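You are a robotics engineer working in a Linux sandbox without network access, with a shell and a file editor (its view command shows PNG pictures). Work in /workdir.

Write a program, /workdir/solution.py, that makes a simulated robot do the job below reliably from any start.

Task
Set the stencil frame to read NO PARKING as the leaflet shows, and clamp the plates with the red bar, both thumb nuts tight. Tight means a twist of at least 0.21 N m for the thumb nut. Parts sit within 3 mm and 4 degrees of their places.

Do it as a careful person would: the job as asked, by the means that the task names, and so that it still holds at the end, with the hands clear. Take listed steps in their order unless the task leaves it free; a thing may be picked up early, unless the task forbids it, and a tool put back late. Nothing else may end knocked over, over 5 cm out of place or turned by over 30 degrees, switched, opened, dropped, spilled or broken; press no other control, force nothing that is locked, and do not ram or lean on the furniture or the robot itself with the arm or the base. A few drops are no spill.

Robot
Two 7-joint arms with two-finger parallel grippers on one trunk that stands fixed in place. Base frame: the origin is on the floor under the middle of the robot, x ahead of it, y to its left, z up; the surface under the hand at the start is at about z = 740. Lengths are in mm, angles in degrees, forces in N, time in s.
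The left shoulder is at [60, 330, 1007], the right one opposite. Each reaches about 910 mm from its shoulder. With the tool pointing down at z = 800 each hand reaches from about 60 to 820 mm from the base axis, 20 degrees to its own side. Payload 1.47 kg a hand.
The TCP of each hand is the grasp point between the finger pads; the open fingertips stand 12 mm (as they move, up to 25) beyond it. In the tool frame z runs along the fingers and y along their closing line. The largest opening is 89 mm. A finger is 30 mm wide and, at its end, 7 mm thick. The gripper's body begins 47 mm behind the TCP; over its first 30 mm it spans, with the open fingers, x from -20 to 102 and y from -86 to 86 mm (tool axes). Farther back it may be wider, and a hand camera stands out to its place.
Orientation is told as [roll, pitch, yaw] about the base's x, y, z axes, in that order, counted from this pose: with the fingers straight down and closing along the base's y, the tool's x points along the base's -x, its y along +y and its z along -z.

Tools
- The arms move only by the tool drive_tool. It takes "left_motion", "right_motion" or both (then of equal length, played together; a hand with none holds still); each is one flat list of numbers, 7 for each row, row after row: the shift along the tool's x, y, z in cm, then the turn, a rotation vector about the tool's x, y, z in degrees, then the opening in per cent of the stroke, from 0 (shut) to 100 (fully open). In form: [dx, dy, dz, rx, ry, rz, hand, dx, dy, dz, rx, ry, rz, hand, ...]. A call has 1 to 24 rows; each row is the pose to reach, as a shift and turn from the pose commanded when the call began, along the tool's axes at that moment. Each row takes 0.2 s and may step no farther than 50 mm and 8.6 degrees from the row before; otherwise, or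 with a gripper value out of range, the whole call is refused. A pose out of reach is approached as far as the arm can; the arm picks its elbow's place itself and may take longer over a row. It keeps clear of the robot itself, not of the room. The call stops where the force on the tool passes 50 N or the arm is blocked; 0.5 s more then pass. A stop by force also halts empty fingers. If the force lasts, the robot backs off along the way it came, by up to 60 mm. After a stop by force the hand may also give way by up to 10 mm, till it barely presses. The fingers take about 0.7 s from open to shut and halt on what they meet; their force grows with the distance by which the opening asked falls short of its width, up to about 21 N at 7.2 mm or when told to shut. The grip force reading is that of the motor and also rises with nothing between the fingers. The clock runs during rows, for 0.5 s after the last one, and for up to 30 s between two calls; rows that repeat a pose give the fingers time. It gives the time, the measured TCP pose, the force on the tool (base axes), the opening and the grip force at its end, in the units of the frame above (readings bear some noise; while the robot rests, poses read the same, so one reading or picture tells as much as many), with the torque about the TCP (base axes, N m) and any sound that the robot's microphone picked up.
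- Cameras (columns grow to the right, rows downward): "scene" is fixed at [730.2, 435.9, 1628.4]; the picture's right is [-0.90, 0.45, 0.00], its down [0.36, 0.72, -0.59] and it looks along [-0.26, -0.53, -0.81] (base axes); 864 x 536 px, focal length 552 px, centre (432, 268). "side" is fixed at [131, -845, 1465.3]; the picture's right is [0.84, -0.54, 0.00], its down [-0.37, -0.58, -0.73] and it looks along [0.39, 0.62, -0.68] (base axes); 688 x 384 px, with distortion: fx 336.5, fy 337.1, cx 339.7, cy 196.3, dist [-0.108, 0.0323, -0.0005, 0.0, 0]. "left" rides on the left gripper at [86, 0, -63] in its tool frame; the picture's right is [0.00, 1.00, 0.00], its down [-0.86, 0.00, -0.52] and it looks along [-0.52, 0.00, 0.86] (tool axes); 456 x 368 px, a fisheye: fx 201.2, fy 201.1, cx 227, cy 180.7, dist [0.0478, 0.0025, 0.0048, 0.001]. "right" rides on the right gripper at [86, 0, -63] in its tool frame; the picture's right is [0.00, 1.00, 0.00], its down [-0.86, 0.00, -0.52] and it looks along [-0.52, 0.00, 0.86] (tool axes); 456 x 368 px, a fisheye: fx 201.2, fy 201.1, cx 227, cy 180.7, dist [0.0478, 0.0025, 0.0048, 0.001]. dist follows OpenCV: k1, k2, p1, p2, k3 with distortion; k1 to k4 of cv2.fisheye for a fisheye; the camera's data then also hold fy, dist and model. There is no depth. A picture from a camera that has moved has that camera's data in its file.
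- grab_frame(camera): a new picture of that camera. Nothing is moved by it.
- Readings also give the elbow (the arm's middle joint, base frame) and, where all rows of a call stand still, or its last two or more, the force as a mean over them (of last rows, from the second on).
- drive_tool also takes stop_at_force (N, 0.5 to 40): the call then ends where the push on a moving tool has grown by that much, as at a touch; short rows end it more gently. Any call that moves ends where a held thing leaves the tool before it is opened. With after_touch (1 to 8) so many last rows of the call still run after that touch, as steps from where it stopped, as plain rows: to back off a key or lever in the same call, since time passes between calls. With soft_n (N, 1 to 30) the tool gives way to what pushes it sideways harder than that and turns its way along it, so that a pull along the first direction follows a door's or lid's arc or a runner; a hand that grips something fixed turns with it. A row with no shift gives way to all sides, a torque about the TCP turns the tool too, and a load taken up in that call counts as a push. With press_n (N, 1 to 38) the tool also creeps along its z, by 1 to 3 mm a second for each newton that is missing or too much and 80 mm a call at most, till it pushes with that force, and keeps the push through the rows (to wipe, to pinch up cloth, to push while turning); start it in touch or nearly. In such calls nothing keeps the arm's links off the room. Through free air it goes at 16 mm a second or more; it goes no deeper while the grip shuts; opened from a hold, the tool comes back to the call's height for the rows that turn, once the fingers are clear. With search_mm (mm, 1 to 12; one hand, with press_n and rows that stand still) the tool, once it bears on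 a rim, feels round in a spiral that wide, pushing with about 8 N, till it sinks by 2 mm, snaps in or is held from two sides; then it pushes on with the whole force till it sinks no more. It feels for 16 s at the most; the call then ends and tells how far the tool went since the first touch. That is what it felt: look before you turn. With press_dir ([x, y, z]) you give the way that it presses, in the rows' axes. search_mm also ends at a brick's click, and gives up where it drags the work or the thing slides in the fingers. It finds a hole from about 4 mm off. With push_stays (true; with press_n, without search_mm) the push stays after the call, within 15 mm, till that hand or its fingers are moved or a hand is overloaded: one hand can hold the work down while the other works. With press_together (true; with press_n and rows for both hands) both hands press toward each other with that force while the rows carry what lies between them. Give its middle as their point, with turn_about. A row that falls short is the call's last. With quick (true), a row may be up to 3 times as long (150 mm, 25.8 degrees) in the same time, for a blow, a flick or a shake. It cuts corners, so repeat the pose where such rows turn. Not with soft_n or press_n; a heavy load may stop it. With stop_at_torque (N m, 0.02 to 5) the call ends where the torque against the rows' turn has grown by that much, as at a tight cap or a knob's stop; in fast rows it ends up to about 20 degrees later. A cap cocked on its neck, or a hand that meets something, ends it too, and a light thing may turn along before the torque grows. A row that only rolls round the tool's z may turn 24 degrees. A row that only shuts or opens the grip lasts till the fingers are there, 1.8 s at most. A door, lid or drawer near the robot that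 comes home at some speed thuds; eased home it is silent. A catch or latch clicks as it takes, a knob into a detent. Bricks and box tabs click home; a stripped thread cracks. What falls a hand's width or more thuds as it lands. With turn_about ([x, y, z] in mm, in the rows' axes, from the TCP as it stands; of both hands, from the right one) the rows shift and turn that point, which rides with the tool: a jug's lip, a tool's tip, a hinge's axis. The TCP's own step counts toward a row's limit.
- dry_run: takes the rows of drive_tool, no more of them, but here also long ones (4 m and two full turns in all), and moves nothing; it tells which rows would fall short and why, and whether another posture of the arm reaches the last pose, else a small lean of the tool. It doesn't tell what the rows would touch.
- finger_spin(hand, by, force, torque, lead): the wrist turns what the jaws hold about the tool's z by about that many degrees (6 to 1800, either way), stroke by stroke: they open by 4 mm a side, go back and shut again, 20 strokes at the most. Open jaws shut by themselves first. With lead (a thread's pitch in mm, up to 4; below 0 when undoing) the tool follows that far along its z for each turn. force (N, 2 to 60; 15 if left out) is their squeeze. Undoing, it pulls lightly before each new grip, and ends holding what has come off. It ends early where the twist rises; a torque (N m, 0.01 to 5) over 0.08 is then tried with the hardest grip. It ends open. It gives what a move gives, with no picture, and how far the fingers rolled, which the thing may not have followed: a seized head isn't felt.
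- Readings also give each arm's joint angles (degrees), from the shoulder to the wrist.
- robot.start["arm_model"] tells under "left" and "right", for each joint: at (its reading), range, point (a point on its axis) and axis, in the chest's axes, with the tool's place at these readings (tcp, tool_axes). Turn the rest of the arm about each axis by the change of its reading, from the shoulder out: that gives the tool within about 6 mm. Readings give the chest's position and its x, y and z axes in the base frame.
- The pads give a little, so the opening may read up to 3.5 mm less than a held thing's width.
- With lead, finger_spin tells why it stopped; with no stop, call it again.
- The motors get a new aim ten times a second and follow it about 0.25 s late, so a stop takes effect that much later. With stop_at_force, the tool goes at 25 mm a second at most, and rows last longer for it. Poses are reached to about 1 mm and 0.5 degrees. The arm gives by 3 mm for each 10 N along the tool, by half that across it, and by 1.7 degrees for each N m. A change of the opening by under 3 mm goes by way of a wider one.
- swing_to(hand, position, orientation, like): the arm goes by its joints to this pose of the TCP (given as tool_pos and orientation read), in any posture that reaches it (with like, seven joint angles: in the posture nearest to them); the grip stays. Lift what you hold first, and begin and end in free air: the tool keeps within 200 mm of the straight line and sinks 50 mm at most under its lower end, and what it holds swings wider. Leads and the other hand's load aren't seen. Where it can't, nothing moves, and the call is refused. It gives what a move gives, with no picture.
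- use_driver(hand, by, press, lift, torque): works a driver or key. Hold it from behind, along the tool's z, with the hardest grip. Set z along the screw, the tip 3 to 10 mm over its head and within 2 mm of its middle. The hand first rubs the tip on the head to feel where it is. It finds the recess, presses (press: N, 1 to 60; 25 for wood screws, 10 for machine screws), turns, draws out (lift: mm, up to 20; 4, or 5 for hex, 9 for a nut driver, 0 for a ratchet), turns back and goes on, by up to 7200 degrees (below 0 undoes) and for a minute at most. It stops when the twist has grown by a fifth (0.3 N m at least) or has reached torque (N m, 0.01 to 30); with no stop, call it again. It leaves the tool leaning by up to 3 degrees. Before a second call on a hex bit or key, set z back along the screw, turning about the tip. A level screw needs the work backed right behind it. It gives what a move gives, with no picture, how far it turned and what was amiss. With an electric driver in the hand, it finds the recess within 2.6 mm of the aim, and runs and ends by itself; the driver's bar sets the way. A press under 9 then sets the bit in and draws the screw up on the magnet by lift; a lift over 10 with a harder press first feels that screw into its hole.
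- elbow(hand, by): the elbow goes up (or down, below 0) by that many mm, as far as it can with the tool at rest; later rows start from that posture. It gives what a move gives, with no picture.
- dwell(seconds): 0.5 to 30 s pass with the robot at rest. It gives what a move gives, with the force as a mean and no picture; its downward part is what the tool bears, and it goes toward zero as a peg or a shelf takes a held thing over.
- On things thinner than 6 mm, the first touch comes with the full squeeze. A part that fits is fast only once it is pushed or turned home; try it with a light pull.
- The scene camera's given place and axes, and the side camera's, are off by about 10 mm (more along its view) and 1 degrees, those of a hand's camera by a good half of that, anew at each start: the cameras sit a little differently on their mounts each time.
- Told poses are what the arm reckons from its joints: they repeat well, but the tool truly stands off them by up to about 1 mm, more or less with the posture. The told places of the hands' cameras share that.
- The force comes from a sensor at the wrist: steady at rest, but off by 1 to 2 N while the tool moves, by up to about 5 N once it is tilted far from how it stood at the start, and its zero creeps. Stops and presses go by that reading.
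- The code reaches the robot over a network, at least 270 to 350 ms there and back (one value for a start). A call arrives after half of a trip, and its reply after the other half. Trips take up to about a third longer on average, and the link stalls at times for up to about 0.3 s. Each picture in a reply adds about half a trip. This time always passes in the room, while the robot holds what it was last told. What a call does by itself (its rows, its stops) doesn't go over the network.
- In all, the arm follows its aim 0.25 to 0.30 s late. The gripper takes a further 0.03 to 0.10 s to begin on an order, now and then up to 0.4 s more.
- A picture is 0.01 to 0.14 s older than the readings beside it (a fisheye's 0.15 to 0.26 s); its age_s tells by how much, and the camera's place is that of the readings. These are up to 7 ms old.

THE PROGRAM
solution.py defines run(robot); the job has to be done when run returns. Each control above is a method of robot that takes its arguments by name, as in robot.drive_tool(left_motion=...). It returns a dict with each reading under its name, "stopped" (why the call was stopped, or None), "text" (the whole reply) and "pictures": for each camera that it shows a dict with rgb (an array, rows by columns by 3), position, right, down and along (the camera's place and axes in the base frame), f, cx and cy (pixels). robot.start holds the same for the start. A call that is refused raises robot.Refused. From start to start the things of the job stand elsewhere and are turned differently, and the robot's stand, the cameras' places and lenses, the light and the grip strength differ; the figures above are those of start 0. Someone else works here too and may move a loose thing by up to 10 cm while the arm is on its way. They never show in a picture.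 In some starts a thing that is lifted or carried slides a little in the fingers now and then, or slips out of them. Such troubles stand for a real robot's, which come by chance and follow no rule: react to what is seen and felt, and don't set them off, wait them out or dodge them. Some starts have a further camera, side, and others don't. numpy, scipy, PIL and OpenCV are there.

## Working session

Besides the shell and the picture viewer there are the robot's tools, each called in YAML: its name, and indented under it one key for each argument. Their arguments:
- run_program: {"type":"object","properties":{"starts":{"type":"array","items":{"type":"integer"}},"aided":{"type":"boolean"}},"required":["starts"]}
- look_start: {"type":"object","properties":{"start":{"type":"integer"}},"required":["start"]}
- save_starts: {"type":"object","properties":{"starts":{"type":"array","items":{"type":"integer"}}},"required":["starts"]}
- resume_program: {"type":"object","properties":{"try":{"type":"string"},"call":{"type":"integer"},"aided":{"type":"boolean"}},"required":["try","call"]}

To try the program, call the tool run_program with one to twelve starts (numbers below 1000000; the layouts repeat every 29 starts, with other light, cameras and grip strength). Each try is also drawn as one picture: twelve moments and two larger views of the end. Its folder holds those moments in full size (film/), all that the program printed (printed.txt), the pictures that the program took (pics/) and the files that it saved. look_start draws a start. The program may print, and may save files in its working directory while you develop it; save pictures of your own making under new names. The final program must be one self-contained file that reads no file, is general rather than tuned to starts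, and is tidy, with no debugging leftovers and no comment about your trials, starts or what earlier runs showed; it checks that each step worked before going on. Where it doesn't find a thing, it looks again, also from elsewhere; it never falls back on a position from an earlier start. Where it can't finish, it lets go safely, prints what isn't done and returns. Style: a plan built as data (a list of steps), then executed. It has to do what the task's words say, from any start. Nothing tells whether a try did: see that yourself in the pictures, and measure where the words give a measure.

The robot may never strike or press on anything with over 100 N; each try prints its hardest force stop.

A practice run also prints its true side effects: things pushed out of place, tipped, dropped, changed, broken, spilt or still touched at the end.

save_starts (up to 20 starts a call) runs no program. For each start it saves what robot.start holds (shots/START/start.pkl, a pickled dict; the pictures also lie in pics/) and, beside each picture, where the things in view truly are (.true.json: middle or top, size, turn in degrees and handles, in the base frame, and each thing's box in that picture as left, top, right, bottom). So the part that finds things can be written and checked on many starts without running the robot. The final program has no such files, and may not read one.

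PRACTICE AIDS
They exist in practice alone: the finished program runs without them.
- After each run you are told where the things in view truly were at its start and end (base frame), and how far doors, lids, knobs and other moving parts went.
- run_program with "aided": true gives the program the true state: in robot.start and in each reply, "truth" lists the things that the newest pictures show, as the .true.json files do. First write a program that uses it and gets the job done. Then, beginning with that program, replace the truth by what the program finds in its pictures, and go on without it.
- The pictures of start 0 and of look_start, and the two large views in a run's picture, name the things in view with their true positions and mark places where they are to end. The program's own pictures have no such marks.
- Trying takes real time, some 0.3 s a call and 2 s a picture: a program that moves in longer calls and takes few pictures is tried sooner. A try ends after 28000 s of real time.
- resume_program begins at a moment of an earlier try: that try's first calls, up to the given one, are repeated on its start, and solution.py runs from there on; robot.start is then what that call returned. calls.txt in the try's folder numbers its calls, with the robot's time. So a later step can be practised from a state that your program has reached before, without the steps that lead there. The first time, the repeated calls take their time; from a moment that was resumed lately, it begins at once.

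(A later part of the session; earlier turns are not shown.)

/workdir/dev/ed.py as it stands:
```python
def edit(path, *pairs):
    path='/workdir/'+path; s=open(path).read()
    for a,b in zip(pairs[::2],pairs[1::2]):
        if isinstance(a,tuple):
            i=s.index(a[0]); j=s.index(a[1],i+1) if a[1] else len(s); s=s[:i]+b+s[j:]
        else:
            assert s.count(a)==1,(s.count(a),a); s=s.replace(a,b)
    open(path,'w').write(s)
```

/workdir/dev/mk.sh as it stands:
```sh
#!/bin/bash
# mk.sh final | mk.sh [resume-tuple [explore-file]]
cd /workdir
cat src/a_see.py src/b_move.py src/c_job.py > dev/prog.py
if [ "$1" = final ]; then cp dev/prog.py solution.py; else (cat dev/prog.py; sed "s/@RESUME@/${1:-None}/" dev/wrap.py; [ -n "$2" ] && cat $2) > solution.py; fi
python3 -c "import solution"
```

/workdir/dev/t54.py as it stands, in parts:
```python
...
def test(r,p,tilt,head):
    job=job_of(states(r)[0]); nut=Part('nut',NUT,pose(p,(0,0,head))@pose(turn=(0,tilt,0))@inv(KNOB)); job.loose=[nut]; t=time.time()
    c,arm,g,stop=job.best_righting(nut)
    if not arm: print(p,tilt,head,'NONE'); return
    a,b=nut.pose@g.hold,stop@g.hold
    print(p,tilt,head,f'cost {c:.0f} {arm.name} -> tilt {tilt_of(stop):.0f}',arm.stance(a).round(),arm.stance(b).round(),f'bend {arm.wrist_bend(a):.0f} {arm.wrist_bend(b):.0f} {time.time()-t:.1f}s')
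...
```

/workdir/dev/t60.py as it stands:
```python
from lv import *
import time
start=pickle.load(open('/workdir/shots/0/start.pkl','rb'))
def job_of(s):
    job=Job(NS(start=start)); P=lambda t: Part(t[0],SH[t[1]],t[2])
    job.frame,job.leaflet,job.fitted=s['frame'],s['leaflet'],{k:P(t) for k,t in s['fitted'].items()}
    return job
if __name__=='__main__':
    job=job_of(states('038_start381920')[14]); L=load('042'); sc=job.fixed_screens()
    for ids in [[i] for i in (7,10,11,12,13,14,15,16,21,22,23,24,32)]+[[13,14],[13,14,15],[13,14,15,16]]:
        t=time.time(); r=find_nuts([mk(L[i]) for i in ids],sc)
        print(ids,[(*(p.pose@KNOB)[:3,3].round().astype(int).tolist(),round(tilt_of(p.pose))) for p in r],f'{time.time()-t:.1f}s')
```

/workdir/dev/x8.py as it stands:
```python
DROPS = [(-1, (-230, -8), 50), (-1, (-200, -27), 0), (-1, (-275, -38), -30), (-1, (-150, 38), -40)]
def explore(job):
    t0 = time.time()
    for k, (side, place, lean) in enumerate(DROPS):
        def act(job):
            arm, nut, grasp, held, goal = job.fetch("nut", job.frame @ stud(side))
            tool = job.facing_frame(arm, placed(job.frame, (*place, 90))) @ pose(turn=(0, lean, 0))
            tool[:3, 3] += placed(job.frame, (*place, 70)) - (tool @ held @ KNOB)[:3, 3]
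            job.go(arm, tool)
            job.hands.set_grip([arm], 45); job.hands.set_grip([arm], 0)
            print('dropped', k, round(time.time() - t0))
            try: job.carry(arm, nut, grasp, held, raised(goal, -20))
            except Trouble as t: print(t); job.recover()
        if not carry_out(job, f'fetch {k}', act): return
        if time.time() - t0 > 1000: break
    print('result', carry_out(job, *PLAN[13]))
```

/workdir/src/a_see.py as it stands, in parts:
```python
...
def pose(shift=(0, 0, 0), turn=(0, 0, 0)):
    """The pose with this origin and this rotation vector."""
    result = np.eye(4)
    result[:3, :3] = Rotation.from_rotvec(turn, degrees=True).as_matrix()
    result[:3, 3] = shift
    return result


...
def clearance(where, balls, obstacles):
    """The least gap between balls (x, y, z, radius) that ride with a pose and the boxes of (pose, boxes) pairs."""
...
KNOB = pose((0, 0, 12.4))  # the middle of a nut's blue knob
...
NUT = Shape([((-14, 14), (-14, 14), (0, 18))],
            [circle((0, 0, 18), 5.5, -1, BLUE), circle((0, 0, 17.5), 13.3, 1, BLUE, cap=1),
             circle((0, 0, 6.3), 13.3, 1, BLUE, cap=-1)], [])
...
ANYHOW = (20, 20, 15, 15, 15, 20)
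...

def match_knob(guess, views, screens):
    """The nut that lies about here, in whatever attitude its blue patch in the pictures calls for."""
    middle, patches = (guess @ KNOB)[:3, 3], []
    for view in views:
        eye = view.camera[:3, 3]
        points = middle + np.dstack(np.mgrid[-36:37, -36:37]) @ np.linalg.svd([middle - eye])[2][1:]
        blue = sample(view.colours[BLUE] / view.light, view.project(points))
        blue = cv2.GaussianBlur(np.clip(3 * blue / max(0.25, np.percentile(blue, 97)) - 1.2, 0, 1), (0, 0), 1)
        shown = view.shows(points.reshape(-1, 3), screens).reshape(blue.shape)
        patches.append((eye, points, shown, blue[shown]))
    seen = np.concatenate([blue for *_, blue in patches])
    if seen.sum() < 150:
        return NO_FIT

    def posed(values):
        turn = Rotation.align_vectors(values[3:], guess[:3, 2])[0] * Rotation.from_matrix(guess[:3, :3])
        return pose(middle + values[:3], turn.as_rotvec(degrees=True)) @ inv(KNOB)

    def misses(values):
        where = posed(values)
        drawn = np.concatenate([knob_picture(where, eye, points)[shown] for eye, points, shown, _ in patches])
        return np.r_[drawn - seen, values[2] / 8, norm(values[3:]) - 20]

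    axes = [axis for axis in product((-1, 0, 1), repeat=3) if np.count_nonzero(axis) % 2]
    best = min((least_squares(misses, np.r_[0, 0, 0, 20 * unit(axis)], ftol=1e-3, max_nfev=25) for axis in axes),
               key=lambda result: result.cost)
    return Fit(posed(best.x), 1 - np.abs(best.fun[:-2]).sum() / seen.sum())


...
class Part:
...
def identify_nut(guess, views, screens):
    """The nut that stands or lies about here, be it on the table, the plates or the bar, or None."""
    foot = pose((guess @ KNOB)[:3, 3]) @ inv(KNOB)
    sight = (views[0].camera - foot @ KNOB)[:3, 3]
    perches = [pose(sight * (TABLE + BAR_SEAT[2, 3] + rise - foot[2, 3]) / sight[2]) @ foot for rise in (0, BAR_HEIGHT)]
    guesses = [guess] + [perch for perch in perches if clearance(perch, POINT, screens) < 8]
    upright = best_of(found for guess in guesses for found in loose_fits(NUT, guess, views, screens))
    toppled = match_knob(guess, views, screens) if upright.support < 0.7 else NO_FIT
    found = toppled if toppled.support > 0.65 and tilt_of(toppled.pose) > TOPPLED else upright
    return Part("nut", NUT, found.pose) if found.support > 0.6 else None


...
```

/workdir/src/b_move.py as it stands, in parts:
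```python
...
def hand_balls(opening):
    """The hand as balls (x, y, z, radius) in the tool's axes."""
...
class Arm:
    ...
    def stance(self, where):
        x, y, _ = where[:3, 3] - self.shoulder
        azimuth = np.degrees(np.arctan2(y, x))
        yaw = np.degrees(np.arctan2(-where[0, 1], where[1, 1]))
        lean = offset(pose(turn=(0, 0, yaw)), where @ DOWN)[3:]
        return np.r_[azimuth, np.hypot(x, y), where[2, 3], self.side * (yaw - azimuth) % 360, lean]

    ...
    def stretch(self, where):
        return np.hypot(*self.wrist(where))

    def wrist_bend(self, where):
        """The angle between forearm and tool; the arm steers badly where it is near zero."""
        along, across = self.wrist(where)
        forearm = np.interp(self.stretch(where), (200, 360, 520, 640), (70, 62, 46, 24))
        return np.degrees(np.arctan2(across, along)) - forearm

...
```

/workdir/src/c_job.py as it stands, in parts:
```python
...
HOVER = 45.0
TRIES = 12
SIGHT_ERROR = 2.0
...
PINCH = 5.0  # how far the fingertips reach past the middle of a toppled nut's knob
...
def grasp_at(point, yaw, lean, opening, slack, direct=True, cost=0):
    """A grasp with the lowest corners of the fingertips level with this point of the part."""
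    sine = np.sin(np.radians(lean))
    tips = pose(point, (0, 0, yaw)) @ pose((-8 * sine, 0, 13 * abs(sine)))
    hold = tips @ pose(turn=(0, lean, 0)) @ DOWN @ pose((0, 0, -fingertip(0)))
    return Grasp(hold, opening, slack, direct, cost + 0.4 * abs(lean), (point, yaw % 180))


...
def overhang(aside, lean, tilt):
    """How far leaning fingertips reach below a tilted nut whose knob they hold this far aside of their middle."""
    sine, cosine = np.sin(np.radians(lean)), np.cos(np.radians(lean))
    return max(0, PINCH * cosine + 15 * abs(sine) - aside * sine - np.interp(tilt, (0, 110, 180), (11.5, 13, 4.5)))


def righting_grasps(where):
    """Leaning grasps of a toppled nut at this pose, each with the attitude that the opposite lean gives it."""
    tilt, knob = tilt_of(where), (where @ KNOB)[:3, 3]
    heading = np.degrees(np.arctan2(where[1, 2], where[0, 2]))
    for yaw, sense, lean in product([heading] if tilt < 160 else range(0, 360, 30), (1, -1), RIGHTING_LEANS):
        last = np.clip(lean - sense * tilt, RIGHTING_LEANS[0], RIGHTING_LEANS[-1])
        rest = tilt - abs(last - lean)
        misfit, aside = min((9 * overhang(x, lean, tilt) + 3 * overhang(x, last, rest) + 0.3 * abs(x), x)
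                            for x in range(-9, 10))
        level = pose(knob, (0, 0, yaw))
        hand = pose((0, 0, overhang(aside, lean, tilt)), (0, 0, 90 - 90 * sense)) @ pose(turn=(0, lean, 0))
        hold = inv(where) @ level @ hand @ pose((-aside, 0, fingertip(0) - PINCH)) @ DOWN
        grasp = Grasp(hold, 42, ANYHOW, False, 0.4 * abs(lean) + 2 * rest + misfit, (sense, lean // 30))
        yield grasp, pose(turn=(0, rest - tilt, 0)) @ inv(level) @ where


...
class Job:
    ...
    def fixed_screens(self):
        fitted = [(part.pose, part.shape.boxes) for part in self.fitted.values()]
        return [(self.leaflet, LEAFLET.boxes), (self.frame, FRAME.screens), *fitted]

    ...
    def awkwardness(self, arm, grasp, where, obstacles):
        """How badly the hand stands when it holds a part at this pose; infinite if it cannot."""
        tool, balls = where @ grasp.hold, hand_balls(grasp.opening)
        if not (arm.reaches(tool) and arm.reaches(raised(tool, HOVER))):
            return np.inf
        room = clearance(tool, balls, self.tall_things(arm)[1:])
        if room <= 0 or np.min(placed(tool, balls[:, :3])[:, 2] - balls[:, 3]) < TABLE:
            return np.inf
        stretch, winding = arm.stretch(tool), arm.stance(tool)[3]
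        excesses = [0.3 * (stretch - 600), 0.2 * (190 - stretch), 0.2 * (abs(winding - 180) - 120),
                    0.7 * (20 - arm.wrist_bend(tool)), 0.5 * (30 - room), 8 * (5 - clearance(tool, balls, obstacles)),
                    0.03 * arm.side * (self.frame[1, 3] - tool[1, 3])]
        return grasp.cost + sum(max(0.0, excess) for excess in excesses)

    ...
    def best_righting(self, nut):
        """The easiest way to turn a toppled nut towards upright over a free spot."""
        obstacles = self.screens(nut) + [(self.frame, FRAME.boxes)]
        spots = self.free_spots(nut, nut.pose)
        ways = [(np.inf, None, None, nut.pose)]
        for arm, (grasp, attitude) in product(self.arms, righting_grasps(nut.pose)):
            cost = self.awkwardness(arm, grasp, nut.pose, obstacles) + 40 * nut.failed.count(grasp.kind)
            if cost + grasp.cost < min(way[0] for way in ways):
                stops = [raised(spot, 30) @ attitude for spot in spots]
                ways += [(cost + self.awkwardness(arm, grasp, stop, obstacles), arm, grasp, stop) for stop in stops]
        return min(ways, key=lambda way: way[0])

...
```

resume_program:
  try: "038_start381920"
  call: 211

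```text
start 381920: the program ran to its end; ended at 709 s after 102 calls; force stops 0; side effects: none; picture: runs/043_start381920/film.png
truly, at the start (base frame, mm): stencil frame middle [551.0, -25.0, 758.0], turned -91.0 degrees; letter n plate middle [716.0, 386.0, 750.0], turned -101.0 degrees; letter o plate middle [672.0, -121.0, 750.0], turned -92.0 degrees; blank plate middle [715.0, 286.0, 750.0], turned -157.0 degrees; letter p plate middle [469.0, 338.0, 750.0], turned 61.0 degrees; letter a plate middle [684.0, -227.0, 750.0], turned -58.0 degrees; letter r plate middle [545.0, 500.0, 750.0], turned -70.0 degrees; letter k plate middle [730.0, 47.0, 750.0], turned -73.0 degrees; letter i plate middle [542.0, -413.0, 750.0], turned 44.0 degrees; letter n plate middle [756.0, -381.0, 750.0], turned -12.0 degrees; letter g plate middle [719.0, -44.0, 750.0], turned -103.0 degrees; clamp bar middle [441.0, -19.0, 748.0], turned -90.0 degrees; thumb nut middle [611.0, 340.0, 749.0], turned 146.0 degrees; thumb nut middle [386.0, -290.0, 749.0], turned -27.0 degrees
truly, at the end (base frame, mm): stencil frame middle [551.0, -25.0, 758.0], turned -91.0 degrees; letter n plate middle [556.0, 205.0, 755.0], turned -92.0 degrees; letter o plate middle [555.0, 154.0, 755.0], turned -92.0 degrees; blank plate middle [554.0, 102.0, 755.0], turned -92.0 degrees; letter p plate middle [553.0, 51.0, 755.0], turned -91.0 degrees; letter a plate middle [551.0, 0.0, 755.0], turned -91.0 degrees; letter r plate middle [550.0, -50.0, 755.0], turned -92.0 degrees; letter k plate middle [549.0, -102.0, 755.0], turned -91.0 degrees; letter i plate middle [547.0, -153.0, 755.0], turned -91.0 degrees; letter n plate middle [546.0, -203.0, 755.0], turned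 -91.0 degrees; letter g plate middle [545.0, -254.0, 755.0], turned -91.0 degrees; clamp bar middle [517.0, -24.0, 755.0], turned -92.0 degrees; thumb nut middle [552.0, 198.0, 758.0], turned -50.0 degrees; thumb nut middle [386.0, -290.0, 749.0], turned -27.0 degrees; leaflet middle [895.0, -27.0, 873.0], turned -89.0 degrees
fetch 0: the part does not lie where it was seen
dropped 0 64
the part is no longer in the fingers
fetch 1: the part does not lie where it was seen
fetch 1: the part does not lie where it was seen
fetch 1: the part does not lie where it was seen
fetch 1: the fingers met something
fetch 1: the fingers met something
fetch 1: the fingers met something
fetch 1: the fingers met something
fetch 1: the fingers met something
fetch 1: the fingers met something
fetch 1: the fingers met something
fetch 1: the fingers met something
fetch 1: the fingers met something
```

```bash
cd /workdir; sed -n '/^dropped/,$p' runs/043_*/log.txt | grep -v "fit NUT 0.[0-5]\|go>travel>follow" | grep -A1 "take>\|view\|fit" | grep -v "^--\|go>trav" | cut -c1-180 | head -70; cd dev; python3 lv.py 043 7 8 9 12 13 15
```

```text
  c238 view 4 left carry
the part is no longer in the fingers
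  c242 view 5 left pick
   miss l [ 0.24  0.1  -0.1  -0.2   0.1  -0.11]
  c244 view 6 left pick
   miss l [-0.56  0.    0.1  -0.2   0.    0.12]
  c246 view 7 left look_round
fetch 1: the part does not lie where it was seen
  c248 view 8 left pick
   miss l [ 0.25 -0.63  0.34 -0.1   0.   -0.13]
  c250 view 9 left pick
fetch 1: the part does not lie where it was seen
  c253 view 10 left pick
   miss l [ 0.31 -0.59  0.13  0.1  -0.2  -0.08]
  c255 view 11 left pick
   fit NUT 0.84 d[-0.58 -0.35  0.65 -2.12 -1.64  0.  ] at[557.04 204.84 754.97 -61.63  32.59 158.42]
   fit NUT 0.84 d[-0.48 -0.23  0.81 -1.52 -2.18 -0.  ] at[556.9  204.69 754.9  -60.73  32.31 158.96]
   fit NUT 0.86 d[-0.57 -0.24  0.83 -1.46 -1.91 -0.  ] at[556.95 204.65 754.97 -60.82  32.44 158.69]
   fit NUT 0.84 d[  8.26   6.91   8.15  47.43 -44.23   0.99] at[557.84 203.86 754.65  57.07 -38.59 -20.44]
   fit NUT 0.88 d[  7.24   7.47   8.23  50.5  -39.8    0.06] at[556.82 204.42 754.73  58.49 -33.93 -19.32]
   fit NUT 0.85 d[  7.82   8.23   8.07  48.81 -43.35   0.43] at[557.68 204.08 754.74  58.29 -37.31 -20.83]
   fit NUT 0.88 d[  6.96   8.58   8.06  50.57 -39.76   0.07] at[556.81 204.43 754.73  58.54 -33.89 -19.31]
fetch 1: the part does not lie where it was seen
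  c258 view 12 left pick
   miss l [ 0.48  0.17  0.01 -0.    0.1  -0.09]
  c260 view 13 left pick
   fit NUT 0.91 d[ 0.23 -0.13  0.04 -0.77 -0.59  0.  ] at[557.01 204.24 754.79  58.05 -34.24 -19.93]
   fit NUT 0.91 d[ 0.24 -0.13  0.05 -0.79 -0.58  0.  ] at[557.01 204.23 754.8   58.04 -34.23 -19.92]
   fit NUT 0.91 d[ 0.26 -0.11  0.05 -0.76 -0.65  0.  ] at[557.02 204.23 754.82  58.11 -34.27 -19.98]
   fit NUT 0.92 d[  7.59   7.64   8.23  49.19 -40.42   0.07] at[556.99 204.16 754.73  57.33 -34.72 -19.31]
   fit NUT 0.92 d[  7.58   7.63   8.23  49.18 -40.35   0.06] at[556.98 204.15 754.73  57.29 -34.65 -19.28]
   fit NUT 0.92 d[  7.67   7.82   8.15  49.21 -40.41   0.08] at[556.99 204.17 754.73  57.35 -34.7  -19.31]
   fit NUT 0.91 d[  7.69   7.79   8.16  49.16 -40.41   0.01] at[557.   204.15 754.74  57.31 -34.68 -19.35]
  c261 t574.6 drive pick>take>lower l [544.9, 188.6, 789.7] [-1.1, -14.3, 51.4] F[-1.1, 0.4, 0.1] T[0.01, -0.11, -0.01] o42.1/0.4 q[-19  26  40 123 -49  41 -72] STOP stopped in row
   miss l [ 0.76 -0.31 11.09 -0.    0.06 -0.03]
  c265 view 14 left pick
   miss l [ 0.01  0.36  0.31 -0.1   0.1  -0.23]
  c267 view 15 left pick
   fit NUT 0.97 d[ 1.74  1.32  1.59 -2.9  -0.92 -0.  ] at[557.08 203.47 757.33  54.97 -35.23 -20.25]
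   fit NUT 0.97 d[ 1.74  1.33  1.6  -2.9  -0.92 -0.  ] at[557.07 203.47 757.36  54.97 -35.23 -20.25]
   fit NUT 0.97 d[ 1.74  1.33  1.6  -2.87 -0.92  0.  ] at[557.08 203.47 757.35  55.   -35.23 -20.25]
  c268 t592.9 drive pick>take>lower l [542.1, 187.1, 791.2] [1.4, 33.4, -130.7] F[-1.1, 0.4, -0.3] T[0.05, -0.15, -0.05] o42.1/0.5 q[ 17  21   9 126 -62  40 126] STOP stopped in ro
   miss l [-0.59 -0.9  10.8   0.01  0.04  0.18]
  c271 view 16 left pick
   miss l [ 0.09 -0.27  0.17 -0.3   0.1  -0.24]
  c273 view 17 left pick
   fit NUT 0.80 d[-1.45 -0.52 -0.54  0.5   3.41  0.  ] at[556.41 203.88 755.9   53.58 -33.24 -16.9 ]
   fit NUT 0.81 d[-1.52 -0.54 -0.57  0.57  3.49  0.  ] at[556.39 203.9  755.82  53.61 -33.19 -16.82]
   fit NUT 0.80 d[-1.56 -0.55 -0.6   0.67  3.6  -0.  ] at[556.37 203.92 755.78  53.65 -33.13 -16.71]
  c274 t605.7 drive pick>take>lower l [544.6, 187.2, 789.7] [-1.7, 23.1, -130.2] F[-0.9, 0.5, -0.1] T[0.02, -0.12, -0.04] o42.1/0.4 q[ 11  22  12 123 -45  39 109] STOP stopped in r
   miss l [ 0.81 -0.54 10.13 -0.11 -0.08  0.04]
  c277 view 18 left pick
  c280 view 19 left pick
   fit NUT 0.87 d[-0.92 -1.33 -1.14  0.92 -1.08  0.  ] at[556.6  203.97 753.86  55.11 -33.82 -17.87]
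   fit NUT 0.87 d[-0.91 -1.32 -1.14  0.97 -1.11  0.  ] at[556.61 203.97 753.87  55.18 -33.83 -17.9 ]
   fit NUT 0.88 d[-0.9  -1.32 -1.14  0.94 -1.11 -0.  ] at[556.61 203.97 753.88  55.15 -33.83 -17.9 ]
   fit NUT 0.81 d[  9.53   3.99   6.6   43.55 -40.35   0.45] at[557.17 203.22 753.1   50.98 -35.98 -17.1 ]
   fit NUT 0.88 d[  8.96   4.68   7.3   47.48 -38.8    0.01] at[556.6  203.91 753.8   54.75 -33.72 -17.82]
   fit NUT 0.88 d[  7.21   7.86   7.29  47.25 -39.06   0.62] at[556.59 203.92 753.76  54.48 -34.27 -17.34]
   fit NUT 0.88 d[  7.21   7.83   7.32  47.43 -38.76   0.01] at[556.59 203.9  753.79  54.68 -33.7  -17.79]
  c281 t624.6 drive pick>take>lower l [541.2, 186.6, 790.7] [-2.6, -42.9, 49.4] F[-0.6, 0.7, 0.3] T[0.05, -0.06, -0.03] o42.1/0.0 q[  6  24  25 126 -78  52 -41] STOP stopped in row
   miss l [ 0.14  0.01 15.06 -0.34  0.17  0.07]
  c284 view 20 left pick
   miss l [ 0.13 -0.34  0.02  0.    0.3   0.16]
  c286 view 21 left pick
   fit NUT 0.91 d[-1.86 -0.22  0.21  0.42  6.35 -0.  ] at[556.51 204.67 754.57  58.71 -34.32 -18.33]
   fit NUT 0.91 d[-1.86 -0.3   0.2   0.18  6.32 -0.  ] at[556.53 204.62 754.51  58.49 -34.33 -18.37]
   fit NUT 0.91 d[-1.84 -0.3   0.2   0.16  6.27  0.  ] at[556.55 204.61 754.52  58.49 -34.35 -18.41]
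   fit NUT 0.80 d[  6.22   8.39   6.82  52.64 -33.18  -2.71] at[555.77 205.39 753.32  58.5  -26.87 -18.25]
   fit NUT 0.90 d[  6.91   7.6    7.91  50.93 -38.86   0.09] at[556.46 204.6  754.41  58.52 -33.1  -18.8 ]
```

View /workdir/v/a.png

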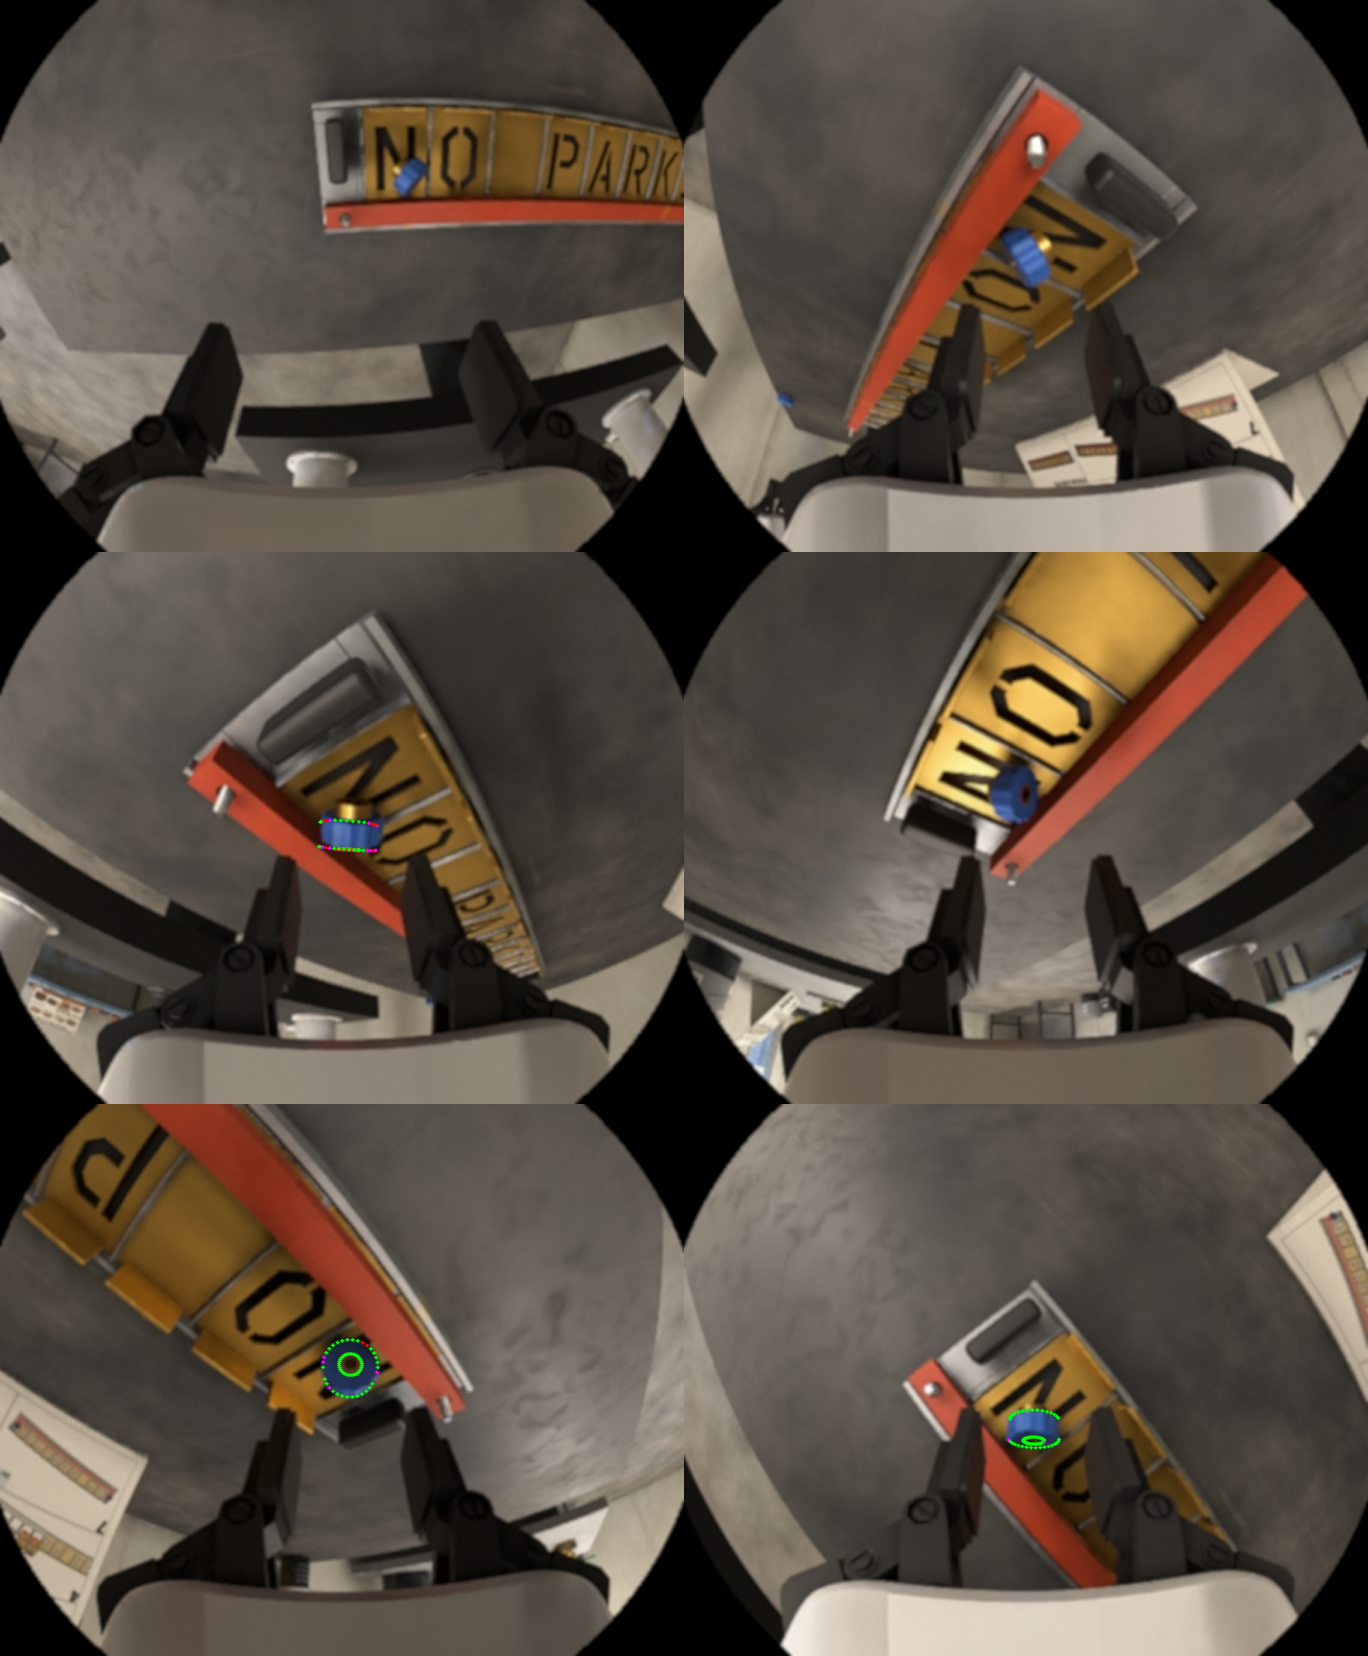

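```bash
cd /workdir/dev; python3 - <<'E'
from ed import edit
edit('src/a_see.py',
'''def match_knob(guess, views, screens):
''','''def tipped(nut, axis):
    """This pose of a nut, tipped about its knob the shortest way onto an axis."""
    turn = Rotation.align_vectors(axis @ nut[:3, :3], (0, 0, 1))[0]
    return nut @ KNOB @ pose(turn=turn.as_rotvec(degrees=True)) @ inv(KNOB)


def match_knob(guess, views, screens):
''',
'''        turn = Rotation.align_vectors(values[3:], guess[:3, 2])[0] * Rotation.from_matrix(guess[:3, :3])
        return pose(middle + values[:3], turn.as_rotvec(degrees=True)) @ inv(KNOB)
''','''        return pose(values[:3]) @ tipped(guess, values[3:])
''',
'''    foot = pose((guess @ KNOB)[:3, 3]) @ inv(KNOB)
''','''    foot = tipped(guess, (0, 0, 1))
''',
'''    return Part("nut", NUT, found.pose) if found.support > 0.6 else None
''','''    where = pose(((found.pose - guess) @ KNOB)[:3, 3]) @ tipped(guess, found.pose[:3, 2])
    return Part("nut", NUT, where) if found.support > 0.6 else None
''')
edit('src/c_job.py',"TRIES = 12","TRIES = 20",
'''def righting_grasps(where):
    """Leaning grasps of a toppled nut at this pose, each with the attitude that the opposite lean gives it."""
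''','''def righting_grasps(where):
    """Grasps of a toppled nut at this pose, each with the attitude in which it can be set down.

    Those across its rim lean, and the opposite lean rights it; the others only get it out of a corner."""
''',
'''0.4 * abs(lean) + 2 * rest + misfit, (sense, lean // 30))
        yield grasp, pose(turn=(0, rest - tilt, 0)) @ inv(level) @ where
''','''0.4 * abs(lean) + 2 * rest + misfit, ("rim",))
        yield grasp, pose(turn=(0, rest - tilt, 0)) @ inv(level) @ where
    attitude = pose(-knob) @ where
    for yaw, aside in product(range(0, 360, 15), (0, -8, 8)):
        grasp = grasp_at((0, 0, overhang(0, 0, tilt) - PINCH), yaw, 0, 40, ANYHOW, False, 2 * tilt + 20 + abs(aside))
        yield replace(grasp, hold=inv(attitude) @ grasp.hold @ pose((aside, 0, 0)), kind=(yaw % 180 // 45,)), attitude
''',
'''            cost = self.awkwardness(arm, grasp, nut.pose, obstacles) + 40 * nut.failed.count(grasp.kind)
''','''            cost = self.awkwardness(arm, grasp, nut.pose, obstacles) + 120 * nut.failed.count(grasp.kind)
            cost -= 150 * min(0, clearance(nut.pose @ grasp.hold, hand_balls(grasp.opening), self.fixed_screens()))
''')
E
cat >> t54.py <<'E'
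test('038_start381920',(550,196,760),63,-129)
E
cd ..; dev/mk.sh "('038_start381920',14)" dev/x8.py; cd dev; python3 t60.py | head -5;  python3 t54.py | sed -n '1,14p;30,31p'
```

```text
[7] [(572, 205, 764, 11)] 0.3s
[10] [(572, 203, 759, 0)] 0.3s
[11] [(572, 206, 764, 4), (527, 175, 775, 0)] 3.8s
[12] [(571, 204, 762, 9), (528, 175, 775, 0)] 0.5s
[13] [] 0.1s
(413, -379, 767) 112 -6 cost 190 right -> tilt 32 [ -8. 369. 783. 178.   0. -25.   0.] [-16. 253. 785.  74.  -0.  55.  -0.] bend 62 60 0.4s
(605, 323, 754) 90 -143 cost 99 left -> tilt 20 [ -1. 537. 772.  38.   0. -15.  -0.] [ -1. 510. 786. 271.  -0.  55.  -0.] bend 21 56 0.8s
(605, 323, 754) 90 -98 cost 63 left -> tilt 0 [ -2. 543. 768. 264.  -0.  55.   0.] [ -1. 510. 785.  91.   0. -35.   0.] bend 49 46 0.7s
(605, 323, 754) 90 -53 cost 50 left -> tilt 0 [ -2. 552. 770. 129.   0. -35.   0.] [ -1. 510. 781. 271.  -0.  55.  -0.] bend 81 56 0.8s
(605, 323, 754) 90 -8 cost 60 left -> tilt 0 [ -1. 556. 770. 173.  -0. -35.  -0.] [ -1. 510. 781. 271.  -0.  55.  -0.] bend 101 56 0.4s
(605, 323, 754) 90 37 cost 52 left -> tilt 0 [ -0. 554. 770. 217.  -0. -35.  -0.] [ -1. 510. 781. 271.  -0.  55.  -0.] bend 90 56 0.7s
(605, 323, 754) 90 82 cost 50 left -> tilt 0 [  0. 546. 770. 262.  -0. -35.  -0.] [ -1. 510. 781. 271.  -0.  55.  -0.] bend 54 56 0.8s
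(605, 323, 754) 90 127 cost 57 left -> tilt 0 [  0. 538. 770. 307.   0. -35.  -0.] [ -1. 510. 781. 271.  -0.  55.  -0.] bend 12 56 0.8s
(605, 323, 754) 90 172 cost 116 left -> tilt 0 [ -1. 530. 768. 173.  -0.  55.   0.] [ -1. 510. 785.  91.  -0. -35.   0.] bend -55 46 0.7s
(605, 323, 745.6) 180 0 cost 499 left -> tilt 90 [  0. 545. 768.  90.   0.  55.   0.] [ -2. 510. 781.  92.  -0. -35.   0.] bend 56 47 1.0s
(605, 323, 753) 45 30 cost 6 left -> tilt 0 [ -1. 549. 773. 211.  -0.  -5.  -0.] [ -1. 510. 787. 271.  -0.  40.   0.] bend 48 48 0.7s
(605, 323, 754) 90 0 cost 61 left -> tilt 0 [ -1. 556. 770. 181.   0. -35.   0.] [ -1. 510. 781. 271.  -0.  55.  -0.] bend 101 56 0.4s
(605, 323, 754) 90 180 cost 118 left -> tilt 0 [ -1. 530. 768. 181.   0.  55.   0.] [ -1. 510. 785.  91.   0. -35.   0.] bend -58 46 0.7s
(420, 100, 745.6) 180 0 cost 499 left -> tilt 90 [-31. 432. 768.  61.  -0.  55.  -0.] [-35. 434. 781.  80.   0. -35.   0.] bend 76 31 1.4s
(556, 205, 752) 180 0 cost 547 left -> tilt 90 [-15. 508. 774. 255.   0.  55.  -0.] [-20. 395. 781. 110.   0. -35.  -0.] bend 36 52 1.0s
(550, 196, 760) 63 -129 cost 293 left -> tilt 63 [-15. 508. 780. 195.  -0.  -0.   0.] [-17. 387. 790. 197.  -0.  -0.   0.] bend 38 31 0.8s
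```

```bash
cd /workdir/dev; python3 - <<'E'
from ed import edit
edit('src/c_job.py',
'''        stretch, winding = arm.stretch(tool), arm.stance(tool)[3]
        excesses = [0.3 * (stretch - 600), 0.2 * (190 - stretch), 0.2 * (abs(winding - 180) - 120),
                    0.7 * (20 - arm.wrist_bend(tool)), 0.5 * (30 - room), 8 * (5 - clearance(tool, balls, obstacles)),
''','''        stretch, winding, bend = arm.stretch(tool), arm.stance(tool)[3], arm.wrist_bend(tool)
        excesses = [0.3 * (stretch - 600), 0.2 * (190 - stretch), 0.2 * (abs(winding - 180) - 120),
                    0.7 * (20 - bend), -10 * bend, 0.5 * (30 - room), 8 * (5 - clearance(tool, balls, obstacles)),
''')
E
cd ..; dev/mk.sh "('038_start381920',14)" dev/x8.py
```

```text
(no output)
```

resume_program:
  try: "038_start381920"
  call: 211

```text
start 381920: the program ran to its end; ended at 995 s after 262 calls; force stops 0; side effects: stencil nut on the floor; picture: runs/044_start381920/film.png
truly, at the start (base frame, mm): stencil frame middle [551.0, -25.0, 758.0], turned -91.0 degrees; letter n plate middle [716.0, 386.0, 750.0], turned -101.0 degrees; letter o plate middle [672.0, -121.0, 750.0], turned -92.0 degrees; blank plate middle [715.0, 286.0, 750.0], turned -157.0 degrees; letter p plate middle [469.0, 338.0, 750.0], turned 61.0 degrees; letter a plate middle [684.0, -227.0, 750.0], turned -58.0 degrees; letter r plate middle [545.0, 500.0, 750.0], turned -70.0 degrees; letter k plate middle [730.0, 47.0, 750.0], turned -73.0 degrees; letter i plate middle [542.0, -413.0, 750.0], turned 44.0 degrees; letter n plate middle [756.0, -381.0, 750.0], turned -12.0 degrees; letter g plate middle [719.0, -44.0, 750.0], turned -103.0 degrees; clamp bar middle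 [441.0, -19.0, 748.0], turned -90.0 degrees; thumb nut middle [611.0, 340.0, 749.0], turned 146.0 degrees; thumb nut middle [386.0, -290.0, 749.0], turned -27.0 degrees
truly, at the end (base frame, mm): stencil frame middle [551.0, -25.0, 758.0], turned -91.0 degrees; letter n plate middle [556.0, 205.0, 755.0], turned -92.0 degrees; letter o plate middle [555.0, 154.0, 755.0], turned -92.0 degrees; blank plate middle [554.0, 102.0, 755.0], turned -92.0 degrees; letter p plate middle [553.0, 51.0, 755.0], turned -91.0 degrees; letter a plate middle [551.0, 0.0, 755.0], turned -91.0 degrees; letter r plate middle [550.0, -50.0, 755.0], turned -92.0 degrees; letter k plate middle [549.0, -102.0, 755.0], turned -91.0 degrees; letter i plate middle [547.0, -153.0, 755.0], turned -91.0 degrees; letter n plate middle [546.0, -203.0, 755.0], turned -91.0 degrees; letter g plate middle [545.0, -254.0, 755.0], turned -91.0 degrees; clamp bar middle [517.0, -24.0, 755.0], turned -91.0 degrees; thumb nut middle [470.0, 1678.0, 14.0], turned -92.0 degrees; thumb nut middle [394.0, -296.0, 749.0], turned -26.0 degrees
fetch 0: the part does not lie where it was seen
dropped 0 86
the part is no longer in the fingers
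fetch 1: the part does not lie where it was seen
dropped 1 151
the part is no longer in the fingers
fetch 2: the part does not lie where it was seen
dropped 2 217
the part is no longer in the fingers
fetch 3: the part does not lie where it was seen
fetch 3: there is no free way for the left hand
fetch 3: there is no free way for the left hand
fetch 3: there is no free way for the left hand
fetch 3: there is no free way for the left hand
fetch 3: there is no free way for the left hand
fetch 3: there is no free way for the left hand
fetch 3: there is no free way for the left hand
fetch 3: there is no free way for the left hand
fetch 3: there is no free way for the left hand
fetch 3: there is no free way for the left hand
fetch 3: there is no free way for the left hand
fetch 3: there is no free way for the left hand
fetch 3: there is no free way for the left hand
fetch 3: there is no free way for the left hand
fetch 3: there is no free way for the left hand
fetch 3: there is no free way for the left hand
fetch 3: there is no free way for the left hand
fetch 3: there is no free way for the left hand
fetch 3: there is no free way for the left hand
```

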